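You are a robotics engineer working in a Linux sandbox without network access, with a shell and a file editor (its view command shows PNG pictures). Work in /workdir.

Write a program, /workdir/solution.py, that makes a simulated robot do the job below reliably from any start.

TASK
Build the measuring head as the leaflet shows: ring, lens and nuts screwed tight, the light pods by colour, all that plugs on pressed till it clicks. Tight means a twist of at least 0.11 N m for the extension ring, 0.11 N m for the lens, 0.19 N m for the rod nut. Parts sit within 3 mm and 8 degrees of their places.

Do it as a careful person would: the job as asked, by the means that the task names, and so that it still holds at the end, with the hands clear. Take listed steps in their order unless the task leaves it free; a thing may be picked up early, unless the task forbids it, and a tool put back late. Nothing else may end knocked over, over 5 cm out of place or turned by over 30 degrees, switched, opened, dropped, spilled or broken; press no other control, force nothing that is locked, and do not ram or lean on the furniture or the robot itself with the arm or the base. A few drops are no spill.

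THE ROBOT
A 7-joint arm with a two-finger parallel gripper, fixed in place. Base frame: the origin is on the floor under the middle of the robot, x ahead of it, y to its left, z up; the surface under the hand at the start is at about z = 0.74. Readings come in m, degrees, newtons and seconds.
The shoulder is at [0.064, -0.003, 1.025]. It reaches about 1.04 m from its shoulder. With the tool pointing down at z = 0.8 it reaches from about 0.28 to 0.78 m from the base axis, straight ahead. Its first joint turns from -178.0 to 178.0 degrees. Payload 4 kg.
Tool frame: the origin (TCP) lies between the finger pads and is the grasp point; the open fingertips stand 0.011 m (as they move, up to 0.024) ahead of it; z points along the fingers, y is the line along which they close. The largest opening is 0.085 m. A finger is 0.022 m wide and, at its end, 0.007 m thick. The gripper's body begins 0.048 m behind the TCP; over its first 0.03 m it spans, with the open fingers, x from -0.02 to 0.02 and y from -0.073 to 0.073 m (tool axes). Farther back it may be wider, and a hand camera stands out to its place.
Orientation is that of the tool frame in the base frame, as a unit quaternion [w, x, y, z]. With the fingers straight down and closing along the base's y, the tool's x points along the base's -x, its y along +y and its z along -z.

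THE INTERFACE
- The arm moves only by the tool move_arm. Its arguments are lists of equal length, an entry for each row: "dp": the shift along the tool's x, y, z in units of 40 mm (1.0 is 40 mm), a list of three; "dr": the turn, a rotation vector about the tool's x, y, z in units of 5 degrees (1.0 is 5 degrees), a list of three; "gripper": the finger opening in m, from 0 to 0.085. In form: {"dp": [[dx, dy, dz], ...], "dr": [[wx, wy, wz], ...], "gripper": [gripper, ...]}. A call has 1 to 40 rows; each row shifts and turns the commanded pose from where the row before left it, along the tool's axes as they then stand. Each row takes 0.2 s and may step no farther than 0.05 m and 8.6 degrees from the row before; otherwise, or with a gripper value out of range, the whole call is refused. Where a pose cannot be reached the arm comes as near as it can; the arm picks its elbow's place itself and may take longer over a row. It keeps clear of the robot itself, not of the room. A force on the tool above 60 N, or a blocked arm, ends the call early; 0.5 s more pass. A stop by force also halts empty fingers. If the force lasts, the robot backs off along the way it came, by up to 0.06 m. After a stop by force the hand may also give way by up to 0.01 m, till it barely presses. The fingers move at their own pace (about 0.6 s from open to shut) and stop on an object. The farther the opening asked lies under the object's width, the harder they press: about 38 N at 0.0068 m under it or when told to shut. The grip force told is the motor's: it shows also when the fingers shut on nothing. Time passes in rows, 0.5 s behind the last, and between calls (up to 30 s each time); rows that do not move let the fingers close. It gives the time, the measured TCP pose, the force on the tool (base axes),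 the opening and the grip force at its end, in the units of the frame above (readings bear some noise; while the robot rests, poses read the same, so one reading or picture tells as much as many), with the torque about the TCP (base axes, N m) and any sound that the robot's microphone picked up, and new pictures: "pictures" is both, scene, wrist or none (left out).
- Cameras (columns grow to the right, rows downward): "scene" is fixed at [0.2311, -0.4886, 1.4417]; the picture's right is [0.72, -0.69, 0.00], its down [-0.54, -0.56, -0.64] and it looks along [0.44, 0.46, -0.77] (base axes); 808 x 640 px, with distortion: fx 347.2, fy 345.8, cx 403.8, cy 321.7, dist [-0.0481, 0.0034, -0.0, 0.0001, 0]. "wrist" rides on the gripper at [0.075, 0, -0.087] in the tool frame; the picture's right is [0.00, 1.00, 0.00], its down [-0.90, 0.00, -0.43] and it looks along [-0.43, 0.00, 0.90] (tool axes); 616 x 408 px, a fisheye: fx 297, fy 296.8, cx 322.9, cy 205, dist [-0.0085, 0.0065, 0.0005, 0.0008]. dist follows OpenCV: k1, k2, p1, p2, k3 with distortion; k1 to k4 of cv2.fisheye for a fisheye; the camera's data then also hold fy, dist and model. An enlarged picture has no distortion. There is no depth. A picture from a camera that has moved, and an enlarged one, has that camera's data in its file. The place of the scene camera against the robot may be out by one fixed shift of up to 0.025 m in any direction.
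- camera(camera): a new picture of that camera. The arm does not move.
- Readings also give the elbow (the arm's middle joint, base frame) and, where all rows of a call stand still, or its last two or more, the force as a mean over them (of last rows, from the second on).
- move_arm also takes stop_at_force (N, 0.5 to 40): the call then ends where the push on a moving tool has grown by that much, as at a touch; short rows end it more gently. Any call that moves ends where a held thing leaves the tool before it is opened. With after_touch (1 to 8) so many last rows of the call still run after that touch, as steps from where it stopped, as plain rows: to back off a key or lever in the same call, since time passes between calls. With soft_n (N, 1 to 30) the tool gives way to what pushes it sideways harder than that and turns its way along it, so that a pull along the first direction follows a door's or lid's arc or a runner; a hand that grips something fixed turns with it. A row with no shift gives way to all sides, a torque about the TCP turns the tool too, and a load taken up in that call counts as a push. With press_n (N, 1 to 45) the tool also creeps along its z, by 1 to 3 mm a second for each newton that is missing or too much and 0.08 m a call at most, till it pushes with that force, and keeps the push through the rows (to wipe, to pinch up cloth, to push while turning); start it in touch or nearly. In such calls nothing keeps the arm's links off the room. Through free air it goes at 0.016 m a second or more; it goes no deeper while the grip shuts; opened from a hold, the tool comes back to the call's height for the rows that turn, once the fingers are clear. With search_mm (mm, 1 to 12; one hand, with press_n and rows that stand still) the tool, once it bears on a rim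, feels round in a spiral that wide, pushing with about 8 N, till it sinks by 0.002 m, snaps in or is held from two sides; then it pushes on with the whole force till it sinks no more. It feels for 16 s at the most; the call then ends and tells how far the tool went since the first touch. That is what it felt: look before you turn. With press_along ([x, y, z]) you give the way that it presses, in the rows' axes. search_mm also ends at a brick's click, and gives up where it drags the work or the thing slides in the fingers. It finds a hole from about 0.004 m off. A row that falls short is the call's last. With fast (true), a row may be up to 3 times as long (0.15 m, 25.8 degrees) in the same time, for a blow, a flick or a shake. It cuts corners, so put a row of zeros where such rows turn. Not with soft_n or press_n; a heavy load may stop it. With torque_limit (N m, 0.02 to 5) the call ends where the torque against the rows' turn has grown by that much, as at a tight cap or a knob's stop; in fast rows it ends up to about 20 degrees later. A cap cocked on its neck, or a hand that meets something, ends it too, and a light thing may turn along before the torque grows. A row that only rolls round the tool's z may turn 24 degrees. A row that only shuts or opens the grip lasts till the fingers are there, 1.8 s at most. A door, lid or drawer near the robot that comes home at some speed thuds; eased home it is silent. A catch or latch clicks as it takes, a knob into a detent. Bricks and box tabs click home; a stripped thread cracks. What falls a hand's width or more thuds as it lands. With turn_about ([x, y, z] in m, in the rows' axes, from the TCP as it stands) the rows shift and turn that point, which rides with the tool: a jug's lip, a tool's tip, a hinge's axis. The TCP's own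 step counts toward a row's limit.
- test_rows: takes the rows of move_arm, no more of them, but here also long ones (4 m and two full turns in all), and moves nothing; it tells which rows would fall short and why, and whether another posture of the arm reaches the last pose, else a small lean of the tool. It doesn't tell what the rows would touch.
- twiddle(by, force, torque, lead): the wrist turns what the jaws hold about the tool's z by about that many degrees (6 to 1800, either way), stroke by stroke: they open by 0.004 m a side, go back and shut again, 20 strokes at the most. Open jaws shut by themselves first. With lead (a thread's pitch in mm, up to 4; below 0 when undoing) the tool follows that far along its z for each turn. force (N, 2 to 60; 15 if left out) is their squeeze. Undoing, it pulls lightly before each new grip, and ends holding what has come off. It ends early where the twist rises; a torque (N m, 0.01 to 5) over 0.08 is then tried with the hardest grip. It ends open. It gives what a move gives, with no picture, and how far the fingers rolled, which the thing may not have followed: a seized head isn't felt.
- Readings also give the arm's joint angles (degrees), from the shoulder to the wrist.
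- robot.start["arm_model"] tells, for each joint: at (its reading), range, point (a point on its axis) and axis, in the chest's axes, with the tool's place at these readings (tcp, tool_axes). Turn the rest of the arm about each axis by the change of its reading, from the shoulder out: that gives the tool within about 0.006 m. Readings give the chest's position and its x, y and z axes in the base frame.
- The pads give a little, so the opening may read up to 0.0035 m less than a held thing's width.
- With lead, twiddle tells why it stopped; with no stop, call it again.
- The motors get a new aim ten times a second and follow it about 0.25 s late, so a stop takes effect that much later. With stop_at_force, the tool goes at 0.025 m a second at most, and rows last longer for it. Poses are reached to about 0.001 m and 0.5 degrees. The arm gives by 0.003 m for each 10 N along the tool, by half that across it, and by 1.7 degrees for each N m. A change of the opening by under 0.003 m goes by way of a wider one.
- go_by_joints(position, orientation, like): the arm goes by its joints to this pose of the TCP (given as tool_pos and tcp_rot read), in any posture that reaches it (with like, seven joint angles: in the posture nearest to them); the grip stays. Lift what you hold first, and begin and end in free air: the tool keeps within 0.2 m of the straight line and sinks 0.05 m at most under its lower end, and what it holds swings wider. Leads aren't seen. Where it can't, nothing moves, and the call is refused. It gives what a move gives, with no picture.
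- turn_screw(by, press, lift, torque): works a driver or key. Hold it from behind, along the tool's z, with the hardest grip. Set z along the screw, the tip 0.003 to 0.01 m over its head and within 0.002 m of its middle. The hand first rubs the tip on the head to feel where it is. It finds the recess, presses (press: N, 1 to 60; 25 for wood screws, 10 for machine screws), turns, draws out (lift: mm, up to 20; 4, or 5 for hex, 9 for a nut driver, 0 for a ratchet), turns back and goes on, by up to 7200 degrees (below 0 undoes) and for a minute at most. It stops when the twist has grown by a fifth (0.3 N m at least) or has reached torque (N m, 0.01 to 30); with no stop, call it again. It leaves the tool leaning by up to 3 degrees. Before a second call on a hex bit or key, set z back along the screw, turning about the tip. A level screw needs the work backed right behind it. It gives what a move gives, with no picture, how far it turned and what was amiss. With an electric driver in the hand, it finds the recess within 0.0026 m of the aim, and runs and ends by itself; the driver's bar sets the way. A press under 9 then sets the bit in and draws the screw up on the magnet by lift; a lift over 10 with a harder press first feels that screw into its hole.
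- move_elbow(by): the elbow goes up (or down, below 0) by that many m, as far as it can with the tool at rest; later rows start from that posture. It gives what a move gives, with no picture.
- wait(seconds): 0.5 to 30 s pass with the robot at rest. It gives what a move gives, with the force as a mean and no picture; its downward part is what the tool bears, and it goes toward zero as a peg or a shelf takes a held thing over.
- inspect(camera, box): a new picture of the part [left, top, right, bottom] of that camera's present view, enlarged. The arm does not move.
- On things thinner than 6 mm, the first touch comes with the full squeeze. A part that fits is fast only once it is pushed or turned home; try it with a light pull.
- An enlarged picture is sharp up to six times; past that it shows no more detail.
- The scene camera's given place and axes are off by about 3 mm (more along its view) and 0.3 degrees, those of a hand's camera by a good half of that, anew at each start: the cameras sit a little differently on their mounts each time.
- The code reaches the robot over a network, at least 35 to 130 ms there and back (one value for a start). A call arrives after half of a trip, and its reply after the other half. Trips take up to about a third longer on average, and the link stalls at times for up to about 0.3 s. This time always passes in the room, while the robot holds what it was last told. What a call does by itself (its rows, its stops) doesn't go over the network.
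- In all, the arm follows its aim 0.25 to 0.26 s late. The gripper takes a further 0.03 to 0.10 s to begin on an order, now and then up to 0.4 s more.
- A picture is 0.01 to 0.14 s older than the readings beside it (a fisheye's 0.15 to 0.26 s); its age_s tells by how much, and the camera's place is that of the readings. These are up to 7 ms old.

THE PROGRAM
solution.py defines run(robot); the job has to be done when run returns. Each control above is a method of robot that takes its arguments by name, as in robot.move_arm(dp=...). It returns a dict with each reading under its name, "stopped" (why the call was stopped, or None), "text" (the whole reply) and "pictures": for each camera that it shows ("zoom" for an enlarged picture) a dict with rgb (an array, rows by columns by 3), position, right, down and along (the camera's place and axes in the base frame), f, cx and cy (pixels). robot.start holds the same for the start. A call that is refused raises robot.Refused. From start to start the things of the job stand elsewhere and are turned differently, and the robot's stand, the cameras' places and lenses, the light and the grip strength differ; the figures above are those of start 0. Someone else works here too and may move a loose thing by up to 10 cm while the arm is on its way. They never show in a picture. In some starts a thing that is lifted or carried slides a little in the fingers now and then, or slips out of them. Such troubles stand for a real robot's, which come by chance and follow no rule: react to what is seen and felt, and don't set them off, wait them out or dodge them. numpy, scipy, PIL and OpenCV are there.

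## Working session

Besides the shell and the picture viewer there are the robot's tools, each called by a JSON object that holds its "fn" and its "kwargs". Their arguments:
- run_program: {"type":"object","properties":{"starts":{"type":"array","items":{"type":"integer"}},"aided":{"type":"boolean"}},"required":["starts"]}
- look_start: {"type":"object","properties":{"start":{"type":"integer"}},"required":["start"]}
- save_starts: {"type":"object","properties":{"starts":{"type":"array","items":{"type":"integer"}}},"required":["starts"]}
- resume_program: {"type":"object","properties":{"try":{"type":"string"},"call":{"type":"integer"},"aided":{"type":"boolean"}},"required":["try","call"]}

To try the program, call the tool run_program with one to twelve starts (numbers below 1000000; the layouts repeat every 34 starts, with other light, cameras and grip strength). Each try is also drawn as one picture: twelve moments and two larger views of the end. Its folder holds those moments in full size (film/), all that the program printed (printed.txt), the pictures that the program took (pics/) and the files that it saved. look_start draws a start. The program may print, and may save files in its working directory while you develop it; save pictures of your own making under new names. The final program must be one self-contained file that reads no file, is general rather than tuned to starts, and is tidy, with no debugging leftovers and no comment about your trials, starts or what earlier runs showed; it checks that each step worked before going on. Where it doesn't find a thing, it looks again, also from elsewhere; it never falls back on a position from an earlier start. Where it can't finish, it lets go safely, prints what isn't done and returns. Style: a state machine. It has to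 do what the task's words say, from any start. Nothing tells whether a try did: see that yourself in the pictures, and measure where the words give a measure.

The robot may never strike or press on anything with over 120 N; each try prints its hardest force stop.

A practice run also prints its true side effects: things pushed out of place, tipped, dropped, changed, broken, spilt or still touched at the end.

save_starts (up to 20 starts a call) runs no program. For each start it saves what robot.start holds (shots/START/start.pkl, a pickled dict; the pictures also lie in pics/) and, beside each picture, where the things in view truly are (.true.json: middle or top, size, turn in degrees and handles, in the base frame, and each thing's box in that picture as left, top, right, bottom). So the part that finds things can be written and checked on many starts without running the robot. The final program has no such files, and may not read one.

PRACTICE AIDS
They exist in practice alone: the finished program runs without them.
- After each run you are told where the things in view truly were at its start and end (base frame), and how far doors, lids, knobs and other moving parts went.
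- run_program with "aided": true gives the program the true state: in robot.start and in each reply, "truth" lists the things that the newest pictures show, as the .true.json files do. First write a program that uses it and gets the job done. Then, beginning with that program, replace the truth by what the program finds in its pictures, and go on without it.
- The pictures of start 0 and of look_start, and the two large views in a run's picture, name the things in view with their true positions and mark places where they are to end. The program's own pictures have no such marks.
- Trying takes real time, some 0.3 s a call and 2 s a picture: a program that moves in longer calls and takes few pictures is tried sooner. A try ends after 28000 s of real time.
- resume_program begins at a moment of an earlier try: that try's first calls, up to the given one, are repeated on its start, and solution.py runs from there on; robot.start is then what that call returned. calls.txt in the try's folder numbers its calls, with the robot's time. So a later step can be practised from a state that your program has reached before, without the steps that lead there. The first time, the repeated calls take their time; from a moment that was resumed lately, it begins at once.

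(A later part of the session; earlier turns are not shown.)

View /workdir/v/a.png

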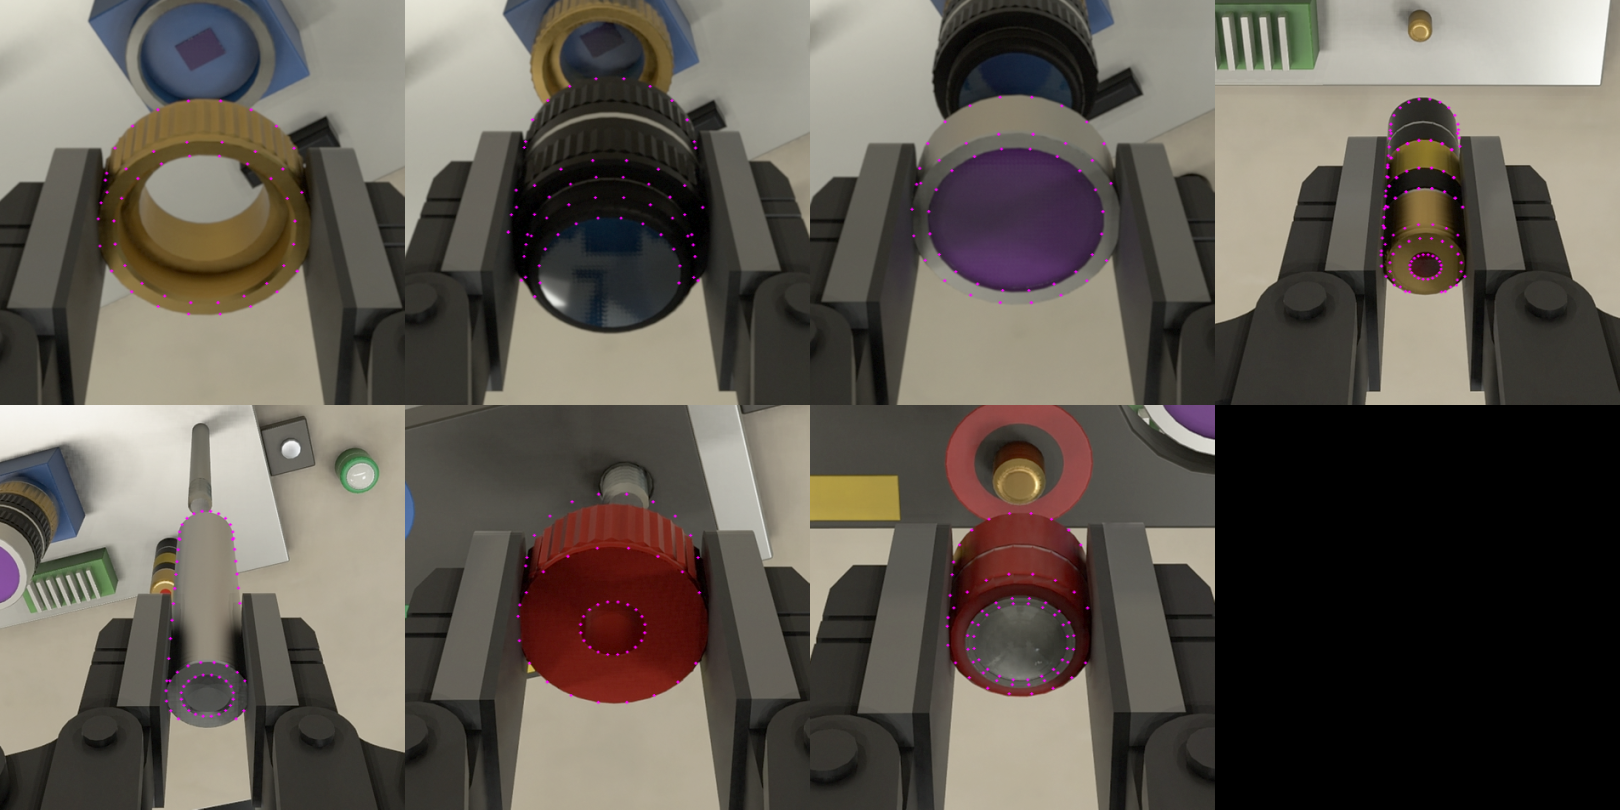

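```bash
cd /workdir; ls; ls src; wc -l src/*; cat mk.sh
```

```text
b34.pkl
b35.pkl
b39.pkl
b42.pkl
b45.pkl
b48.pkl
b51.pkl
b55.pkl
b58.pkl
b63.pkl
b65.pkl
c1.py
d1.py
d2.py
d3.py
dev.py
devlog.py
dims.pkl
dims.py
fix.pkl
geo.py
lay.py
lg.sh
log.txt
mk.sh
mock.py
mount2.npy
mount2.pkl
o1.txt
o2.txt
p1.py
p2.py
p3.py
p4.py
p5.py
p6.py
p7.py
p8.py
p9.py
pics
plates.pkl
r1.py
runs
sheet.py
shots
solution.py
src
src_v1
start0
t1.py
v
x1.py
xlib.py
xm.py
a_geometry.py
b_parts.py
c_hand.py
d_vision.py
e_search.py
f_arm.py
g_bench.py
h_plan.py
i_job.py
  233 src/a_geometry.py
  121 src/b_parts.py
   76 src/c_hand.py
  222 src/d_vision.py
  226 src/e_search.py
  138 src/f_arm.py
  117 src/g_bench.py
  280 src/h_plan.py
  450 src/i_job.py
 1863 total
cat src/[a-i]_*.py "$@" > solution.py
```

```bash
cd /workdir; cat src/i_job.py
```

```text
# ---------------------------------------------------------------- measuring from near by

def calibrate(plate, views, mount_error):
    """Fits the plate's pose and the hand camera's error on its mount to views from several sides."""
    marks = corners_of(PLATE_FITTINGS[:4])
    fits = [fit(PLATE_FITTINGS, snap(PLATE_FITTINGS, plate, view, 6, 2), [view], [1, 1, 0, 0, 0, 1])[0] for view in views]

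    def errors(state):
        points = apply(plate @ standing(*state[:2], 0, state[2]), marks)
        misses = [(view.project(points, view.given @ nudge(state[3:])) - view.project(apply(pose, marks))).ravel()
                  / view.scale(points[0]) for view, pose in zip(views, fits)]
        return np.concatenate([*misses, state[3:] / [4, 4, 1, 0.3, 0.3, 0.3]])

    state = least_squares(errors, np.zeros(9), loss="soft_l1", f_scale=0.5).x
    mount_error[:] = state[3:]
    plate = plate @ standing(*state[:2], 0, state[2])
    for _ in range(2):
        plate, share = fit(PLATE_FITTINGS, plate, views, [1, 1, 0, 0, 0, 0.5], mount_error=mount_error)
    return plate, share


def measure_resting(thing, view):
    """The pose of a thing that rests about where it was seen, and the share of its edges found."""
    shape, swing = thing.part.shape, 4.0 * thing.has_yaw
    pose = snap(shape, thing.pose, view, 3, swing)
    return fit(shape, pose, [view], [1, 1, 0, 0, 0, swing / 4], shift(*apply(pose, middle_of(shape))))


def measure_held(shape, held, view, width):
    """A part's pose in the tool frame, whether it is still held as before or has slid between the pads."""
    pads, pose = view.tool @ shift(z=fingertip(width) - 8), view.tool @ held
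    spread = [0.7, 0.3, 0.7, 0.4, 1.0, 0.4]
    best, share = fit(shape, pose, [view], spread, pads)
    for ranges in ([6, 0, 10, 0, 20, 0], [12, 0, 16, 0, 90, 0]):
        slid = align(shape, pose, [view], ranges, pads, max(1.0, radius_of(shape) / 40))
        slid, slid_share = fit(shape, align(shape, slid, [view], [1, 0, 1, 0, 3, 0], pads, 0.4), [view], spread, pads)
        if slid_share > share + 0.08:
            best, share = slid, slid_share
        if share > 0.4:
            break
    return inverse(view.tool) @ best


def measure_seated(part, seat, view):
    """The pose of a part on its seat or on the way down to it, and the share of its edges found."""
    pose = align(part.shape, seat @ shift(z=part.entry / 2), [view], [0, 0, part.entry / 2 + 1.5, 0, 0, 0])
    return fit(part.shape, pose, [view], [0.4, 0.4, 1, 0, 0, 0.5 * bool(part.period)])


def pod_steps(bridge, view):
    """For each pod the seat whose ring has its colour. Empty if the view leaves a doubt."""
    band = np.array([r * heading(angle) for r in (8, 9.2, 10.4) for angle in range(0, 360, 15)])
    suits = np.array([lookup(view.maps, view.project(apply(bridge, band + [x, y, 10]))).mean(0) for x, y in POD_PINS])
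    suits = suits[:, [COLOURS.index(colour) for colour in POD_COLOURS.values()]].T
    pins = linear_sum_assignment(suits, maximize=True)[1]
    if (suits[range(4), pins][1:] < 0.3).any():
        return []
    return [(name + " pod", bridge @ shift(*POD_PINS[pin], 10)) for name, pin in zip(POD_COLOURS, pins)]


# ---------------------------------------------------------------- the job

class Job:
    """The state machine. Each state is a method that does its share of the work and returns the next state."""
    MOST_EFFORT = 16  # grasps and mishaps that one step of the leaflet may take

    def __init__(self, robot):
        self.arm = Arm(robot)
        self.bench = self.task = self.goal = self.vantages = self.unchecked = None
        self.views, self.steps = [], []
        self.effort, self.headroom = 0, 0.0
        self.fast = self.pushed = False

    def run(self):
        state = self.survey
        while state:
            try:
                state = state() if self.effort <= self.MOST_EFFORT else self.give_up()
            except Stopped:
                state = self.recover
            except self.arm.robot.Refused:
                state = self.give_up

    # -- helpers

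    def carried(self):
        load = [(hand_shape(round(max(self.arm.width, self.arm.grip))), np.eye(4))]
        return load + [(self.bench.held.part.shape, self.task.held)] if self.bench.held else load

    def holds(self):
        return self.arm.squeeze > 5 and -4.5 < self.arm.width - self.task.width < 3

    def rise(self, least=0, rest=0):
        """Goes straight up into free air, gently at first."""
        poses = Room(self.bench).way_up(self.arm.pose, self.carried(), least)
        self.arm.go(*poses[1:3], *poses[4:-1:3], *poses[3:][-1:], rest=rest)

    def travel(self, tool, least=0, opening=None):
        """Goes by a free way to a pose in free air, at least so far above the given one."""
        self.rise()
        if opening is not None:
            self.arm.grip = opening
        room, carried = Room(self.bench), self.carried()
        above = room.way_up(tool, carried, least)[-1]
        self.arm.go(*room.route(self.arm.station, above, carried, self.headroom), rest=2)

    def come_down(self, tool, rest=0):
        """Moves over a pose on the present level, and goes down to it with care."""
        over_it = within_reach(shift(z=max(0.0, self.arm.pose[2, 3] - tool[2, 3])) @ tool)
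        if np.greater(apart(self.arm.pose, over_it), (2.5, 1.5)).any():
            self.arm.go(over_it)
        self.arm.lower(tool, rest)

    def look_round(self, point, size=330):
        view = self.arm.look(point, size)
        if self.bench.held:
            self.bench.held.pose = view.tool @ self.task.held
        self.bench.refresh(view)

    def look_at(self, shape, pose):
        return self.arm.look(apply(pose, middle_of(shape)), 2 * radius_of(shape) + 45)

    def station_over(self, point, height, roll):
        return from_polar(azimuth(point), np.clip(radius(point), 340, 640), TABLE + height, roll)

    def let_go(self):
        """Eases the push and opens the fingers a little."""
        self.arm.press(1.5, rows=3)
        self.arm.set_grip(self.task.opening)
        self.bench.held = None

    def leave_on_seat(self):
        self.unchecked, self.bench.held = self.task.thing, None
        self.unchecked.pose = self.goal
        self.bench.loose.append(self.unchecked)

    def choose_goal(self):
        """Settles where the held part goes: as planned or, if that cannot be done any more, onto the table."""
        task, part, room = self.task, self.task.thing.part, Room(self.bench)
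        spots = room.free_spots(part.shape, task.thing.middle, task.lane)
        askew = part.joint == "screw" and np.hypot(*task.held[:2, 3]) > 1.5
        purposes = ["mount", "stand", "lay"]
        for purpose in purposes[max(purposes.index(task.purpose), askew):]:
            kept = [[self.goal]] if self.goal is not None and purpose == task.purpose else []
            goal = best_goal(room, replace(task, purpose=purpose), kept + goals_for(part, purpose, self.steps[0][1], spots))
            if goal is not None:
                task.purpose, self.goal = purpose, goal
                return True
        return False

    # -- states

    def survey(self):
        """Sweeps the hand camera over the bench and finds the base plate and the leaflet."""
        arm, self.views = self.arm, []
        arm.unfold()
        angles = np.arange(-56, 85, 28) + 9 * (self.effort % 3)
        for angle in angles[::-1] if azimuth(arm.pose[:3, 3]) > 14 else angles:
            arm.go(*curve(arm.station, [angle - 4, 520, 1060, 90, 0, 0]), rest=2)
            self.views += [arm.look(from_polar(angle, away, TABLE)[:3, 3], size) for away, size in ((400, 440), (740, 520))]
        tint = table_tint(self.views)
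        for view in self.views:
            view.maps = colour_maps(view, tint)
        score, plate = find_plate(self.views)
        if score < 0.35:
            self.effort += 4
            return self.survey
        self.bench = Bench(plate, tint)
        self.bench.leaflet = find_leaflet(self.views, plate)[1]
        return self.take_stock

    def take_stock(self):
        """Measures the plate from near by, then finds the rack and the parts in the sweep's pictures."""
        arm, bench, near = self.arm, self.bench, []
        for height, roll in ((200, 90), (140, 0), (200, -90)):
            self.travel(self.station_over(bench.plate[:3, 3], height, roll))
            near += [arm.look(apply(bench.plate, [0, -12, 25]), size) for size in (260, 130)]
        bench.plate, share = calibrate(bench.plate, near, arm.mount_error)
        if share < 0.35:
            arm.mount_error[:], self.bench = 0, None
            self.effort += 4
            return self.survey
        for view in self.views:
            view.pose = view.given @ nudge(arm.mount_error)
            bench.prepare(view)
        score, rack = find_rack(self.views, bench.admits)
        bench.rack = rack if score > 0.25 else None
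        bench.search([bench.prepare(view) for view in self.views + near[::2]])
        self.steps, self.effort = [(kind, bench.plate @ seat) for kind, seat in STEPS], 0
        return self.choose

    def choose(self):
        """Decides what to take hold of next."""
        if self.unchecked:
            return self.check
        if not self.steps:
            return self.finish if len(self.bench.mounted) > len(STEPS) else self.read_rings
        self.task, self.goal = next_task(self.bench, *self.steps[0]), None
        return self.approach if self.task else self.search

    def search(self):
        """Looks from one more place: first where the part was last seen, then all over the bench."""
        bench = self.bench
        if self.vantages is None:
            last = bench.last_seen.get(self.steps[0][0], bench.plate[:3, 3])
            grid = apply(bench.plate, [[x, y, 0] for x in range(-480, 481, 240) for y in (-130, 70, 270) if x or y < 200])
            points = [np.array([*last[:2], TABLE]), *sorted(grid, key=lambda point: np.linalg.norm(point - last))]
            self.vantages = [(points[0], -90), *((point, roll) for roll in (90, -90) for point in points)]
        if not self.vantages:
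            return self.give_up
        point, roll = self.vantages.pop(0)
        self.travel(self.station_over(point, 220, roll))
        self.look_round(point, 400)
        return self.choose

    def approach(self):
        """Goes over the thing, and looks whether it and its neighbours are still where they were."""
        self.effort += 1
        thing = self.task.thing
        self.travel(self.task.tool, 70, self.task.opening)
        self.look_round(thing.middle)
        self.task = next_task(self.bench, *self.steps[0])
        if not self.task or self.task.thing is not thing:
            return self.choose
        if np.greater(apart(shift(z=self.arm.pose[2, 3] - self.task.tool[2, 3]) @ self.task.tool, self.arm.pose), (8, 6)).any():
            self.travel(self.task.tool, 0, self.task.opening)
        self.arm.grip = self.task.opening
        return self.drag if isinstance(self.task, Drag) else self.grasp

    def grasp(self):
        """Measures the part from just above, and closes the fingers on it."""
        arm, bench, task, thing = self.arm, self.bench, self.task, self.task.thing
        shape = thing.part.shape
        above = shift(z=highest(shape, thing.pose) + 10 - lowest(hand_shape(round(task.opening))[:2], task.tool))
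        self.come_down(above @ task.tool, rest=2)
        pose, share = measure_resting(thing, bench.prepare(self.look_at(shape, thing.pose)))
        if share < 0.35:
            bench.forget(thing)
            return self.choose
        tool, thing.pose = pose @ inverse(thing.pose) @ task.tool, pose
        arm.settle(above @ tool, 1.5)
        arm.lower(tool)
        arm.settle(tool, 0.5 if thing.part.joint == "screw" else 1.0)
        arm.set_grip(0)
        bench.forget(thing)
        if not self.holds():
            arm.set_grip(task.opening)
            return self.choose
        x, _, z = apply(inverse(arm.pose), thing.middle) - apply(task.held, middle_of(shape))
        bench.held, task.held = thing, shift(x, 0, z) @ task.held
        return self.unscrew if thing.part.joint == "screw" and gap(thing.pose, self.steps[0][1]) < 3 else self.carry

    def unscrew(self):
        """Takes a part that did not go home off its thread again."""
        for _ in range(4):
            self.arm.twiddle(-1800, 0.5, -self.task.thing.part.lead)
            if self.holds():
                return self.carry
        self.bench.held = None
        return self.choose

    def drag(self):
        """Hooks the shut fingers into the bridge's middle hole and draws it nearer."""
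        arm, task = self.arm, self.task
        self.come_down(task.tool)
        arm.move(shift(*task.way) @ task.tool, step=20, stop_at_force=15)
        way = (arm.pose - task.tool)[:3, 3] * [1, 1, 0]
        back = -6 * task.way / np.linalg.norm(task.way)
        task.thing.pose = shift(*way + 1.5 * back) @ task.thing.pose
        arm.go(shift(*back) @ arm.pose, step=5)
        self.rise(90, rest=2)
        self.look_round(task.thing.middle)
        return self.choose

    def carry(self):
        """Brings the held part over its goal, and measures how it lies in the fingers."""
        task, part = self.task, self.task.thing.part
        if not self.choose_goal():
            return self.drop_off
        goal, held = self.goal, task.held
        self.travel(goal @ inverse(held), 12 + part.entry * (task.purpose == "mount"))
        if not self.holds():
            return self.recover
        task.held = measure_held(part.shape, held, self.look_at(part.shape, self.arm.pose @ held), task.width)
        self.look_round(goal[:3, 3])
        if not self.choose_goal() or self.goal is not goal or np.greater(apart(held, task.held), (5, 5)).any():
            self.effort += 1
            return self.carry
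        return self.insert if task.purpose == "mount" else self.set_down

    def set_down(self):
        """Sets the held part on the table."""
        thing, tool = self.task.thing, self.goal @ inverse(self.task.held)
        self.come_down(shift(z=4) @ tool)
        self.arm.press(4, rows=6)
        thing.pose = shift(*(self.arm.pose - tool)[:2, 3]) @ self.goal
        self.let_go()
        self.bench.loose.append(thing)
        self.rise(70, rest=2)
        self.look_round(thing.middle)
        return self.choose

    def drop_off(self):
        """Puts a part that hangs askew down on a free spot, however it may come to lie."""
        self.lay_down_anyhow()
        self.effort += 1
        return self.choose

    def lay_down_anyhow(self):
        thing, held = self.task.thing, self.task.held
        spot = Room(self.bench).free_spots(thing.part.shape, self.arm.pose[:3, 3])[0]
        tool = self.station_over(spot, 0, 0)
        tool = shift(z=TABLE - min(lowest(shape, tool @ pose) for shape, pose in self.carried())) @ tool
        self.travel(tool)
        self.arm.move(shift(z=3) @ tool, step=20, stop_at_force=4)
        self.arm.press(3, rows=6)
        self.let_go()
        self.bench.last_seen[thing.kind] = (tool @ held)[:3, 3]
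        self.vantages = None

    def insert(self):
        """Sets the held part onto its seat, feeling for the way in where it has to."""
        arm, part = self.arm, self.task.thing.part
        tool = self.goal @ inverse(self.task.held)
        entry = shift(z=part.entry + 2) @ tool
        self.come_down(shift(z=1) @ entry)
        arm.settle(entry, 0.35, 0.3 if part.period == 360 else 0.8)
        arm.clicked = self.fast = self.pushed = False
        if part.joint == "screw":
            arm.press(5, rows=8)
            return self.screw
        if part.joint == "slide":
            arm.move(shift(z=2) @ tool, step=20, stop_at_force=5)
        firm = min(0.6 * arm.squeeze, 25) if part.joint == "plug" else 10
        for force, options in ((0.4 * firm, {}), (0.7 * firm, {}), (firm, {"search_mm": 3}), (firm, {})):
            arm.press(force, **options)
            self.fast = arm.clicked if part.joint == "plug" else arm.pose[2, 3] < tool[2, 3] + 1.5
            if self.fast:
                break
        self.task.tries += 1
        stuck = not self.fast and self.holds() and arm.pose[2, 3] > tool[2, 3] + 2.5
        if stuck and (part.joint == "slide" or self.task.tries < 2):
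            arm.press(1.5, rows=3)
            self.effort += 1
            return self.carry
        self.let_go()
        self.leave_on_seat()
        return self.check

    def screw(self):
        """Turns the part down its thread till the twist is well over what counts as tight."""
        part = self.task.thing.part
        self.leave_on_seat()
        for spare in [0.09] * int(part.entry / part.lead / 2.5 + 1) + [0.04]:
            stopped = self.arm.twiddle(1800, part.twist + spare, part.lead)
            if stopped:
                self.fast = "torque" in stopped
                break
        return self.check

    def check(self):
        """Looks whether the part sits on its seat. If so, and if it clicked or came tight, the step is done."""
        bench, thing, part = self.bench, self.unchecked, self.unchecked.part
        self.rise(30, rest=2)
        bench.forget(thing)
        self.unchecked = None
        thing.pose, share = measure_seated(part, self.goal, bench.prepare(self.look_at(part.shape, self.goal)))
        home = share > 0.35 and abs(thing.pose[2, 3] - self.goal[2, 3]) < 2
        if (home and (self.fast or part.joint == "slide")) or (self.fast and part.joint == "plug"):
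            thing.pose = self.goal
            bench.mounted.append(thing)
            self.steps.pop(0)
            self.effort, self.headroom, self.vantages = 0, 0.0, None
        elif share > 0.35 and part.joint == "plug" and not self.pushed:
            return self.push
        elif share > 0.35:
            bench.loose.append(thing)
        return self.choose

    def push(self):
        """Presses a part that has not clicked yet with the fingertips."""
        arm, thing = self.arm, self.task.thing
        tool = self.goal @ shift(z=thing.pose[2, 3] - self.goal[2, 3]) @ inverse(self.task.held)
        arm.set_grip(self.task.width - 9)
        above = shift(z=highest(thing.part.shape, thing.pose) + 4 - lowest(hand_shape(round(arm.grip))[:2], tool))
        arm.clicked, self.pushed = False, True
        self.leave_on_seat()
        self.come_down(above @ tool)
        for force in (10, 25, 40):
            if not arm.clicked:
                arm.press(force)
        arm.press(1.5, rows=3)
        self.fast = arm.clicked
        return self.check

    def read_rings(self):
        """Measures the bridge as the nuts have clamped it, and reads which pod goes where."""
        bridge = next(thing for thing in self.bench.mounted if thing.kind == "bridge")
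        self.travel(self.station_over(bridge.middle, 170 + 20 * (self.effort % 4), (90, -90, 0)[self.effort % 3]))
        view = self.arm.look(bridge.middle, 220)
        view.maps = colour_maps(view, self.bench.tint)
        for thing in self.bench.mounted:
            if thing.kind == "nut":
                view.blind(thing.part.shape, thing.pose)
        pose, share = measure_resting(bridge, view)
        self.steps = pod_steps(pose, view) if share > 0.35 else []
        self.effort = 0 if self.steps else self.effort + 1
        return self.choose

    def recover(self):
        """After a bump or a slip: sees what is still in the fingers, and goes on from higher up."""
        self.effort += 1
        if not self.steps:
            return self.choose if self.bench and self.bench.mounted else self.survey
        self.arm.move(rest=3)
        thing = self.bench.held
        if thing and not self.holds():
            thing.pose, self.bench.held = self.arm.pose @ self.task.held, None
            self.bench.last_seen[thing.kind], self.vantages = thing.middle, None
            self.fast = self.pushed = False
            if self.goal is not None and self.task.purpose == "mount" and gap(thing.pose, self.goal) < 10:
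                self.leave_on_seat()
            return self.choose
        self.headroom += 30
        self.rise(30)
        return self.carry if thing else self.choose

    def give_up(self):
        """Puts down what is held, stands clear and tells what is left."""
        try:
            if self.bench and self.bench.held:
                self.lay_down_anyhow()
            if self.bench:
                self.rise(100)
        except (Stopped, self.arm.robot.Refused) as trouble:
            print("Could not stand clear:", trouble)
        kinds = [kind for kind, part in PARTS.items() for _ in range(part.count)]
        for thing in self.bench.mounted if self.bench else ():
            kinds.remove(thing.kind)
        print("Not done:", ", ".join(kinds) or "standing clear")

    def finish(self):
        self.rise(100)
        print("The measuring head is built.")


def run(robot):
    Job(robot).run()
```

```bash
cd /workdir; cat src/a_geometry.py src/b_parts.py src/c_hand.py
```

```text
"""Builds the measuring head of the leaflet.

Lengths are in mm and angles in degrees. A pose is a 4x4 matrix. A part's own frame has its origin in the middle of
its underside, with z up. All measuring is done with the hand camera, by fitting the known shapes to enlarged pictures.
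"""
from dataclasses import dataclass, field, replace
from functools import lru_cache, reduce

import cv2
import numpy as np
from scipy.optimize import least_squares, linear_sum_assignment
from scipy.spatial import cKDTree
from scipy.spatial.transform import Rotation

TABLE = 740.0


# ---------------------------------------------------------------- poses

def shift(x=0.0, y=0.0, z=0.0):
    pose = np.eye(4)
    pose[:3, 3] = x, y, z
    return pose


def turn(x=0.0, y=0.0, z=0.0):
    """The turn by this rotation vector."""
    pose = np.eye(4)
    pose[:3, :3] = Rotation.from_rotvec([x, y, z], degrees=True).as_matrix()
    return pose


def nudge(step):
    return shift(*step[:3]) @ turn(*step[3:])


def inverse(pose):
    return np.linalg.inv(pose)


def apply(pose, points):
    return np.asarray(points, float) @ pose[:3, :3].T + pose[:3, 3]


def rotation_vector(pose):
    return Rotation.from_matrix(pose[:3, :3]).as_rotvec(degrees=True)


def wrap(angle, period=360.0):
    return (angle + period / 2) % period - period / 2


def yaw_of(pose):
    return np.degrees(np.arctan2(pose[1, 0], pose[0, 0]))


def lean_of(pose):
    """The angle between a pose's z axis and the upward direction."""
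    return np.degrees(np.arccos(np.clip(pose[2, 2], -1, 1)))


def standing(x, y, z, yaw=0.0):
    return shift(x, y, z) @ turn(z=yaw)


def gap(one, other):
    """The level distance between two poses."""
    return float(np.hypot(*(one[:2, 3] - other[:2, 3])))


def heading(angle):
    return np.array([np.cos(np.radians(angle)), np.sin(np.radians(angle)), 0.0])


# ---------------------------------------------------------------- shapes

@dataclass(frozen=True)
class Disc:
    """An upright cylinder. One without height is a round mark on a face."""
    r: float
    z0: float
    z1: float
    colour: str = ""
    x: float = 0.0
    y: float = 0.0

    def corners(self):
        return Block(2 * self.r, 2 * self.r, self.z0, self.z1, x=self.x, y=self.y).corners()

    def edges(self, eye, count):
        """Points on the rims and on the outline as seen from the eye, and the direction of the edge at each."""
        a = (np.arange(count) + 0.5) * 2 * np.pi / count
        ring = np.stack([self.x + self.r * np.cos(a), self.y + self.r * np.sin(a), 0 * a], 1)
        along = np.stack([-np.sin(a), np.cos(a), 0 * a], 1)
        points, ways = [ring + [0, 0, self.z1]], [along]
        if self.z1 > self.z0:
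            points.append(ring + [0, 0, self.z0])
            ways.append(along)
            away = np.hypot(eye[0] - self.x, eye[1] - self.y)
            rows = int(count * min(0.5, (self.z1 - self.z0) / (6 * self.r + 20)))
            for side in (-1, 1):
                b = np.arctan2(eye[1] - self.y, eye[0] - self.x) + side * np.arccos(min(1.0, self.r / away))
                z = self.z0 + (self.z1 - self.z0) * (np.arange(rows) + 0.5) / max(rows, 1)
                points.append(np.stack([0 * z + self.x + self.r * np.cos(b), 0 * z + self.y + self.r * np.sin(b), z], 1))
                ways.append(np.tile([0.0, 0.0, 1.0], (rows, 1)))
        return np.vstack(points), np.vstack(ways)

    def span(self, start, way, inset):
        """Where the lines start + t * way enter and leave the solid."""
        p, d = start[..., :2] - [self.x, self.y], way[..., :2]
        a, b = (d * d).sum(-1) + 1e-12, (p * d).sum(-1)
        square = b * b - a * ((p * p).sum(-1) - (self.r - inset) ** 2)
        root = np.sqrt(np.maximum(square, 0))
        low, high = slab(start[..., 2], way[..., 2], self.z0 + inset, self.z1 - inset)
        return np.maximum(low, (-b - root) / a), np.where(square > 0, np.minimum(high, (root - b) / a), -np.inf)

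    def distance(self, points):
        """How far the points lie outside the solid; below 0 inside."""
        return outside([np.hypot(points[..., 0] - self.x, points[..., 1] - self.y) - self.r,
                        np.maximum(self.z0 - points[..., 2], points[..., 2] - self.z1)])

    def skin(self, pitch):
        a = np.linspace(0, 2 * np.pi, int(2 * np.pi * self.r / pitch) + 4, endpoint=False)
        return np.array([[self.x + self.r * np.cos(b), self.y + self.r * np.sin(b), z]
                         for z in np.linspace(self.z0, self.z1, int((self.z1 - self.z0) / pitch) + 2) for b in a]
                        + [[self.x, self.y, self.z1]])


@dataclass(frozen=True)
class Block:
    """A box. One without height is a rectangular mark on a face."""
    length: float
    width: float
    z0: float
    z1: float
    colour: str = ""
    x: float = 0.0
    y: float = 0.0

    def corners(self):
        return np.array([[self.x + i * self.length / 2, self.y + j * self.width / 2, z]
                         for z in (self.z1, self.z0) for i, j in ((-1, -1), (1, -1), (1, 1), (-1, 1))])

    def edges(self, eye, count):
        corners = self.corners()
        pairs = [(k, (k + 1) % 4) for k in range(4)]
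        if self.z1 > self.z0:
            pairs += [(4 + k, 4 + (k + 1) % 4) for k in range(4)] + [(k, k + 4) for k in range(4)]
        points, ways = [], []
        for i, j in pairs:
            line = corners[j] - corners[i]
            size = np.linalg.norm(line)
            rows = int(count * min(0.5, size / 80))
            points.append(corners[i] + line * (0.06 + 0.88 * (np.arange(rows)[:, None] + 0.5) / max(rows, 1)))
            ways.append(np.tile(line / size, (rows, 1)))
        return np.vstack(points), np.vstack(ways)

    def span(self, start, way, inset):
        limits = ((self.x - self.length / 2, self.x + self.length / 2),
                  (self.y - self.width / 2, self.y + self.width / 2), (self.z0, self.z1))
        spans = [slab(start[..., k], way[..., k], a + inset, b - inset) for k, (a, b) in enumerate(limits)]
        return reduce(np.maximum, [s[0] for s in spans]), reduce(np.minimum, [s[1] for s in spans])

    def distance(self, points):
        return outside([np.abs(points[..., 0] - self.x) - self.length / 2, np.abs(points[..., 1] - self.y) - self.width / 2,
                        np.maximum(self.z0 - points[..., 2], points[..., 2] - self.z1)])

    def skin(self, pitch):
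        axes = [np.linspace(a, b, int((b - a) / pitch) + 2) for a, b in zip(self.corners()[4], self.corners()[2])]
        grid = np.stack(np.meshgrid(*axes, indexing="ij"), -1)
        outer = np.ones(grid.shape[:3], bool)
        outer[1:-1, 1:-1, 1:-1] = False
        return grid[outer]


def outside(excesses):
    return np.sqrt(sum(np.maximum(e, 0) ** 2 for e in excesses)) + np.minimum(reduce(np.maximum, excesses), 0)


def slab(start, way, low, high):
    way = np.where(np.abs(way) < 1e-12, 1e-12, way)
    a, b = (low - start) / way, (high - start) / way
    return np.minimum(a, b), np.maximum(a, b)


def solids(shape):
    return [s for s in shape if s.z1 > s.z0]


@lru_cache(maxsize=500)
def bounds(shape, grow=0.0):
    """The box round a shape."""
    corners = np.vstack([solid.corners() for solid in shape])
    low, high = corners.min(0) - grow, corners.max(0) + grow
    return Block(*(high - low)[:2], low[2], high[2], "", *(high + low)[:2] / 2)


def middle_of(shape):
    return bounds(shape).corners().mean(0)


def radius_of(shape):
    box = bounds(shape)
    return max(box.length, box.width, box.z1 - box.z0) / 2


@lru_cache(maxsize=100)
def skin_of(shape, pitch=4.0):
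    """Points all over a shape."""
    return np.vstack([solid.skin(pitch) for solid in solids(shape)])


@lru_cache(maxsize=500)
def corners_of(shape):
    return np.vstack([solid.corners() for solid in shape])


def lowest(shape, pose):
    return apply(pose, corners_of(shape))[:, 2].min()


def highest(shape, pose):
    return apply(pose, corners_of(shape))[:, 2].max()


def hidden(points, eye, shape, inset=0.3):
    """Which of the points the shape hides from the eye."""
    result = np.zeros(len(points), bool)
    for solid in solids(shape):
        if solid.z1 - solid.z0 > 2 * inset:
            enter, leave = solid.span(points, eye - points, inset)
            result |= (enter < leave) & (leave > 0) & (enter < 1)
    return result


# ---------------------------------------------------------------- the things of the job

PLATE_TOP, BRIDGE_SEAT, BRIDGE_TOP = 12.0, 82.0, 92.0
RODS = ((-82.0, 8.0), (82.0, 8.0))
LASER_PINS = ((-52.0, -46.0), (52.0, -46.0))
POD_PINS = ((-33.0, -17.0), (33.0, -17.0), (33.0, 17.0), (-33.0, 17.0))
RACK_PINS = (-69.0, -23.0, 23.0, 69.0)
POD_COLOURS = {"white": "grey", "blue": "blue", "green": "green", "red": "red"}

# The base plate is bolted to the bench. Its frame lies under the camera's header, x along the rods, y to the back.
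BENCH = Block(1200, 690, 0, 0, y=107)
WALL = 440.0
PLATE_SLAB = (Block(216, 112, 0, PLATE_TOP, "grey", y=-12),)
PLATE_TABS = tuple(piece for x in (-120, 120) for piece in (Block(24, 20, 0, 4, x=x, y=-12), Disc(4, 4, 7, "", x, -12)))
PLATE_FITTINGS = (Block(15.66, 15.66, PLATE_TOP, 16.9, "black"), Block(25.66, 6.7, PLATE_TOP, 16.9, "black", y=-46),
                  *(Disc(3.4, PLATE_TOP, 20, "gold", x, y) for x, y in LASER_PINS),
                  *(Disc(3.8, PLATE_TOP, 98.6, "", x, y) for x, y in RODS))
PLATE = PLATE_SLAB + PLATE_TABS + PLATE_FITTINGS
RACK_SLAB = (Block(183, 44, 0, 10, "grey"),)
RACK = RACK_SLAB + tuple(Disc(3, 10, 19, "", x) for x in RACK_PINS)
# The leaflet's frame lies on its lower edge; leant back, its y runs up the sheet.
LEAFLET = Block(421, 297, -3, 0, y=148.5)
LEAFLET_LEAN = turn(x=61.4)

UPRIGHT, ON_SIDE, ON_END, UPSIDE_DOWN = np.eye(4), turn(x=90), turn(y=90), turn(x=180)


@dataclass(frozen=True)
class Part:
    """A kind of part: how it looks, how it is held and how it is joined."""
    shape: tuple
    key: str  # the colour by which it is spotted
    body: object  # the piece that the pads close on
    floor: float  # the fingertips stay this high above its foot
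    joint: str  # plug, screw or slide
    entry: float  # this high above its seat it is just free
    period: int = 0  # the turn after which it fits again; 0 for a round part
    count: int = 1
    twist: float = 0.0  # N m that count as tight
    lead: float = 0.0


def pod(colour):
    shape = Disc(8.85, 0, 14, colour), Disc(6.35, 15.3, 15.3, "grey"), Disc(5.6, 15.3, 15.3, "grey"), Disc(3.5, 0, 0)
    return Part(shape, colour, shape[0], 3.0, "plug", 7.0)


PARTS = {
    "camera": Part((Block(35.8, 35.8, 0, 24, "blue"), Disc(15.7, 24, 30, "grey"), Disc(13.4, 30, 30, "blue"),
                    Block(17, 17, 0, 0)), "blue", Block(36, 36, 0, 24), 5.0, "plug", 7.0, period=90),
    "ring": Part((Disc(12.6, 0, 4, "gold"), Disc(15.7, 4, 16, "gold"), Disc(13.4, 16, 16), Disc(10, 0, 0)),
                 "gold", Disc(15.7, 4, 16), 6.5, "screw", 4.0, twist=0.11, lead=1.0),
    "lens": Part((Disc(12.6, 0, 4.5), Disc(15.9, 4.5, 30.4, "black"), Disc(12.9, 30.4, 35.4, "black"),
                  Disc(10.5, 37, 37)), "black", Disc(15.8, 4.5, 30), 11.0, "screw", 4.0, twist=0.11, lead=1.0),
    "filter": Part((Disc(15.65, 0, 11, "grey"), Disc(13.15, 11, 11, "purple"), Disc(13.15, 0, 0, "purple")),
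                   "purple", Disc(15.65, 0, 11), 2.5, "plug", 6.5),
    "driver": Part((Block(43.8, 19.8, 0, 12, "green"), *(Block(1.7, 15.8, 12, 18, x=5 * k) for k in range(-3, 4)),
                    Block(27, 8, 0, 0)), "green", Block(44, 20, 0, 12), 3.0, "plug", 7.0, period=180),
    "laser": Part((Disc(6.9, 0, 16, "black"), Disc(6.9, 16, 25, "gold"), Disc(6.9, 25, 31, "black"),
                   Disc(6.9, 31, 40.5, "gold"), Disc(5.5, 42, 42, "gold"), Disc(2.4, 42, 42)),
                  "gold", Disc(7, 0, 41), 18.0, "plug", 10.0, count=2),
    "tube": Part((Disc(7.75, 0, 70, "grey"), Disc(4.9, 70, 70), Disc(4.9, 0, 0)),
                 "grey", Disc(8, 0, 70), 46.0, "slide", 88.0, count=2),
    "bridge": Part((Block(191.8, 57.6, 0, 10, "black"), Disc(19, 10, 10), Disc(19, 0, 0),
                    *(Disc(4.65, z, z, "", x, y) for x, y in RODS for z in (0, 10)),
                    *(Block(40, 8, 10, 10, "gold", x, -23) for x in (-72, 72)),
                    *(Disc(r, 10, 10, "", x, y) for r in (11.6, 6.8) for x, y in POD_PINS),
                    *(Disc(2.9, 10, 16, "", x, y) for x, y in POD_PINS)),
                   "black", Block(192, 58, 0, 10), 1.8, "slide", 18.0, period=360),
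    "nut": Part((Disc(12.75, 0, 14.5, "red"), Disc(4.35, 14.5, 14.5), Disc(4.35, 0, 0)),
                "red", Disc(12.75, 0, 14.5), 3.5, "screw", 8.0, count=2, twist=0.19, lead=1.15),
    **{name + " pod": pod(colour) for name, colour in POD_COLOURS.items()},
}

# The steps of the leaflet up to the pods, whose seats are read off the bridge: part and seat in the plate's frame.
STEPS = (("camera", shift(z=PLATE_TOP)), ("ring", shift(z=38)), ("lens", shift(z=50)), ("filter", shift(z=81)),
         ("driver", shift(0, -46, PLATE_TOP)), *(("laser", shift(x, y, PLATE_TOP)) for x, y in LASER_PINS),
         *(("tube", shift(x, y, PLATE_TOP)) for x, y in RODS), ("bridge", shift(z=BRIDGE_SEAT)),
         *(("nut", shift(x, y, BRIDGE_TOP)) for x, y in RODS))


@dataclass(eq=False)
class Thing:
    kind: str
    pose: np.ndarray
    score: float = 1.0

    @property
    def part(self):
        return PARTS[self.kind]

    @property
    def middle(self):
        return apply(self.pose, middle_of(self.part.shape))

    @property
    def lying(self):
        return 45 < lean_of(self.pose) < 135

    @property
    def has_yaw(self):
        return bool(self.part.period) or self.lying


def resting(shape, rest, yaw, point):
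    """The pose in which a shape, laid as rest says, has its middle over a point and its underside on its level."""
    pose = turn(z=yaw) @ rest
    middle, corners = apply(pose, middle_of(shape)), apply(pose, bounds(shape).corners())
    return shift(point[0] - middle[0], point[1] - middle[1], point[2] - corners[:, 2].min()) @ pose


def rests_of(part):
    """The ways in which a part can rest, each with the turn after which it looks the same."""
    rests = [(UPRIGHT, part.period), (UPSIDE_DOWN, part.period)]
    if part.period < 360:
        rests.append((ON_SIDE, 360))
    if part.period == 180:
        rests.append((ON_END, 360))
    return rests


# ---------------------------------------------------------------- the hand and its reach

WIDEST = 85.0
DOWN = turn(x=180)
MOUNT = shift(75, 0, -88) @ turn(y=-25.5) @ turn(z=90)
SHOULDER = np.array([60.0, 0.0, 1025.0])
UPPER_ARM, FOREARM, WRIST = 420.0, 314.0, np.array([0.0, 0.0, -309.5])
NEAREST, FARTHEST = 255.0, 714.0


def fingertip(opening):
    """How far the fingertips stand ahead of the TCP."""
    return np.sqrt(57.5 ** 2 - (opening / 2 - 5.5) ** 2) - 33


@lru_cache(maxsize=200)
def hand_shape(opening):
    """Boxes that enclose the hand, in the tool frame: the two pads first, the hand camera's housing last."""
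    tip, inner = fingertip(opening), opening / 2
    elbow = 66 + max(0.0, inner - 20) / 2
    finger = ((22, inner, inner + 8, tip - 38, tip), (15, inner, inner + 15, tip - 42, tip - 5),
              (30, inner + 2, inner + 35, tip - 60, tip - 38), (36, 0, inner + 18, -85, tip - 50),
              (28, inner + 15, (inner + 35 + elbow) / 2, -70, tip - 50), (28, 20, elbow, -97, tip - 72))
    return (*(Block(depth, far - near, z0, z1, y=side * (near + far) / 2)
              for depth, near, far, z0, z1 in finger for side in (-1, 1)),
            Block(40, 86, -100, -51), Block(78, 78, -170, -100), Block(96, 96, -360, -170),
            Block(24, 36, -123, -84, x=-44), Block(50, 92, -172, -133, x=57), Block(70, 36, -128, -84, x=68))


def azimuth(point):
    return np.degrees(np.arctan2(point[1] - SHOULDER[1], point[0] - SHOULDER[0]))


def radius(point):
    return float(np.hypot(*(point[:2] - SHOULDER[:2])))


def tilt_of(tool):
    return 180 - lean_of(tool)


def polar(tool):
    """A tool's pose as azimuth, radius, height, roll against the azimuth, and tilt about two level axes."""
    axis = np.cross([0, 0, -1], tool[:3, 2])
    tilt = axis / (np.linalg.norm(axis) + 1e-12) * tilt_of(tool)
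    angle = azimuth(tool[:3, 3])
    roll = wrap(yaw_of(turn(*-tilt) @ tool) - angle)
    return np.array([angle, radius(tool[:3, 3]), tool[2, 3], roll, *apply(turn(z=-angle), tilt)[:2]])


def from_polar(angle, away, z, roll=0.0, sideways=0.0, inward=0.0):
    return shift(*SHOULDER[:2], z) @ turn(z=angle) @ shift(away) @ turn(sideways, inward) @ turn(z=roll) @ DOWN


def within_reach(tool):
    """The tool's pose, drawn in or pushed out on its level as far as the arm's length needs."""
    wrist = apply(tool, WRIST)
    near, far = (np.sqrt(max(0.0, span ** 2 - (wrist[2] - SHOULDER[2]) ** 2)) for span in (NEAREST, FARTHEST))
    return shift(*heading(azimuth(wrist)) * (np.clip(radius(wrist), near, far) - radius(wrist))) @ tool


def reachable(tool):
    """Whether the arm, with its elbow up, takes this pose well inside the stops of its joints."""
    line = apply(tool, WRIST) - SHOULDER
    span = np.linalg.norm(line)
    if not NEAREST <= span <= FARTHEST:
        return False
    along, across = line / span, heading(azimuth(line + SHOULDER) + 90)
    rise = np.arccos((UPPER_ARM ** 2 + span ** 2 - FOREARM ** 2) / (2 * UPPER_ARM * span))
    forearm = (line - UPPER_ARM * (np.cos(rise) * along + np.sin(rise) * np.cross(along, across))) / FOREARM
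    hinge = np.cross(forearm, tool[:3, 2])
    bend = np.degrees(np.arctan2(np.linalg.norm(hinge), forearm @ tool[:3, 2]))
    hinge /= np.linalg.norm(hinge) + 1e-9
    return 15 < bend < 110 and hinge @ across > 0 and hinge @ tool[:3, 1] < 0.8 and abs(polar(tool)[3]) < 146
```

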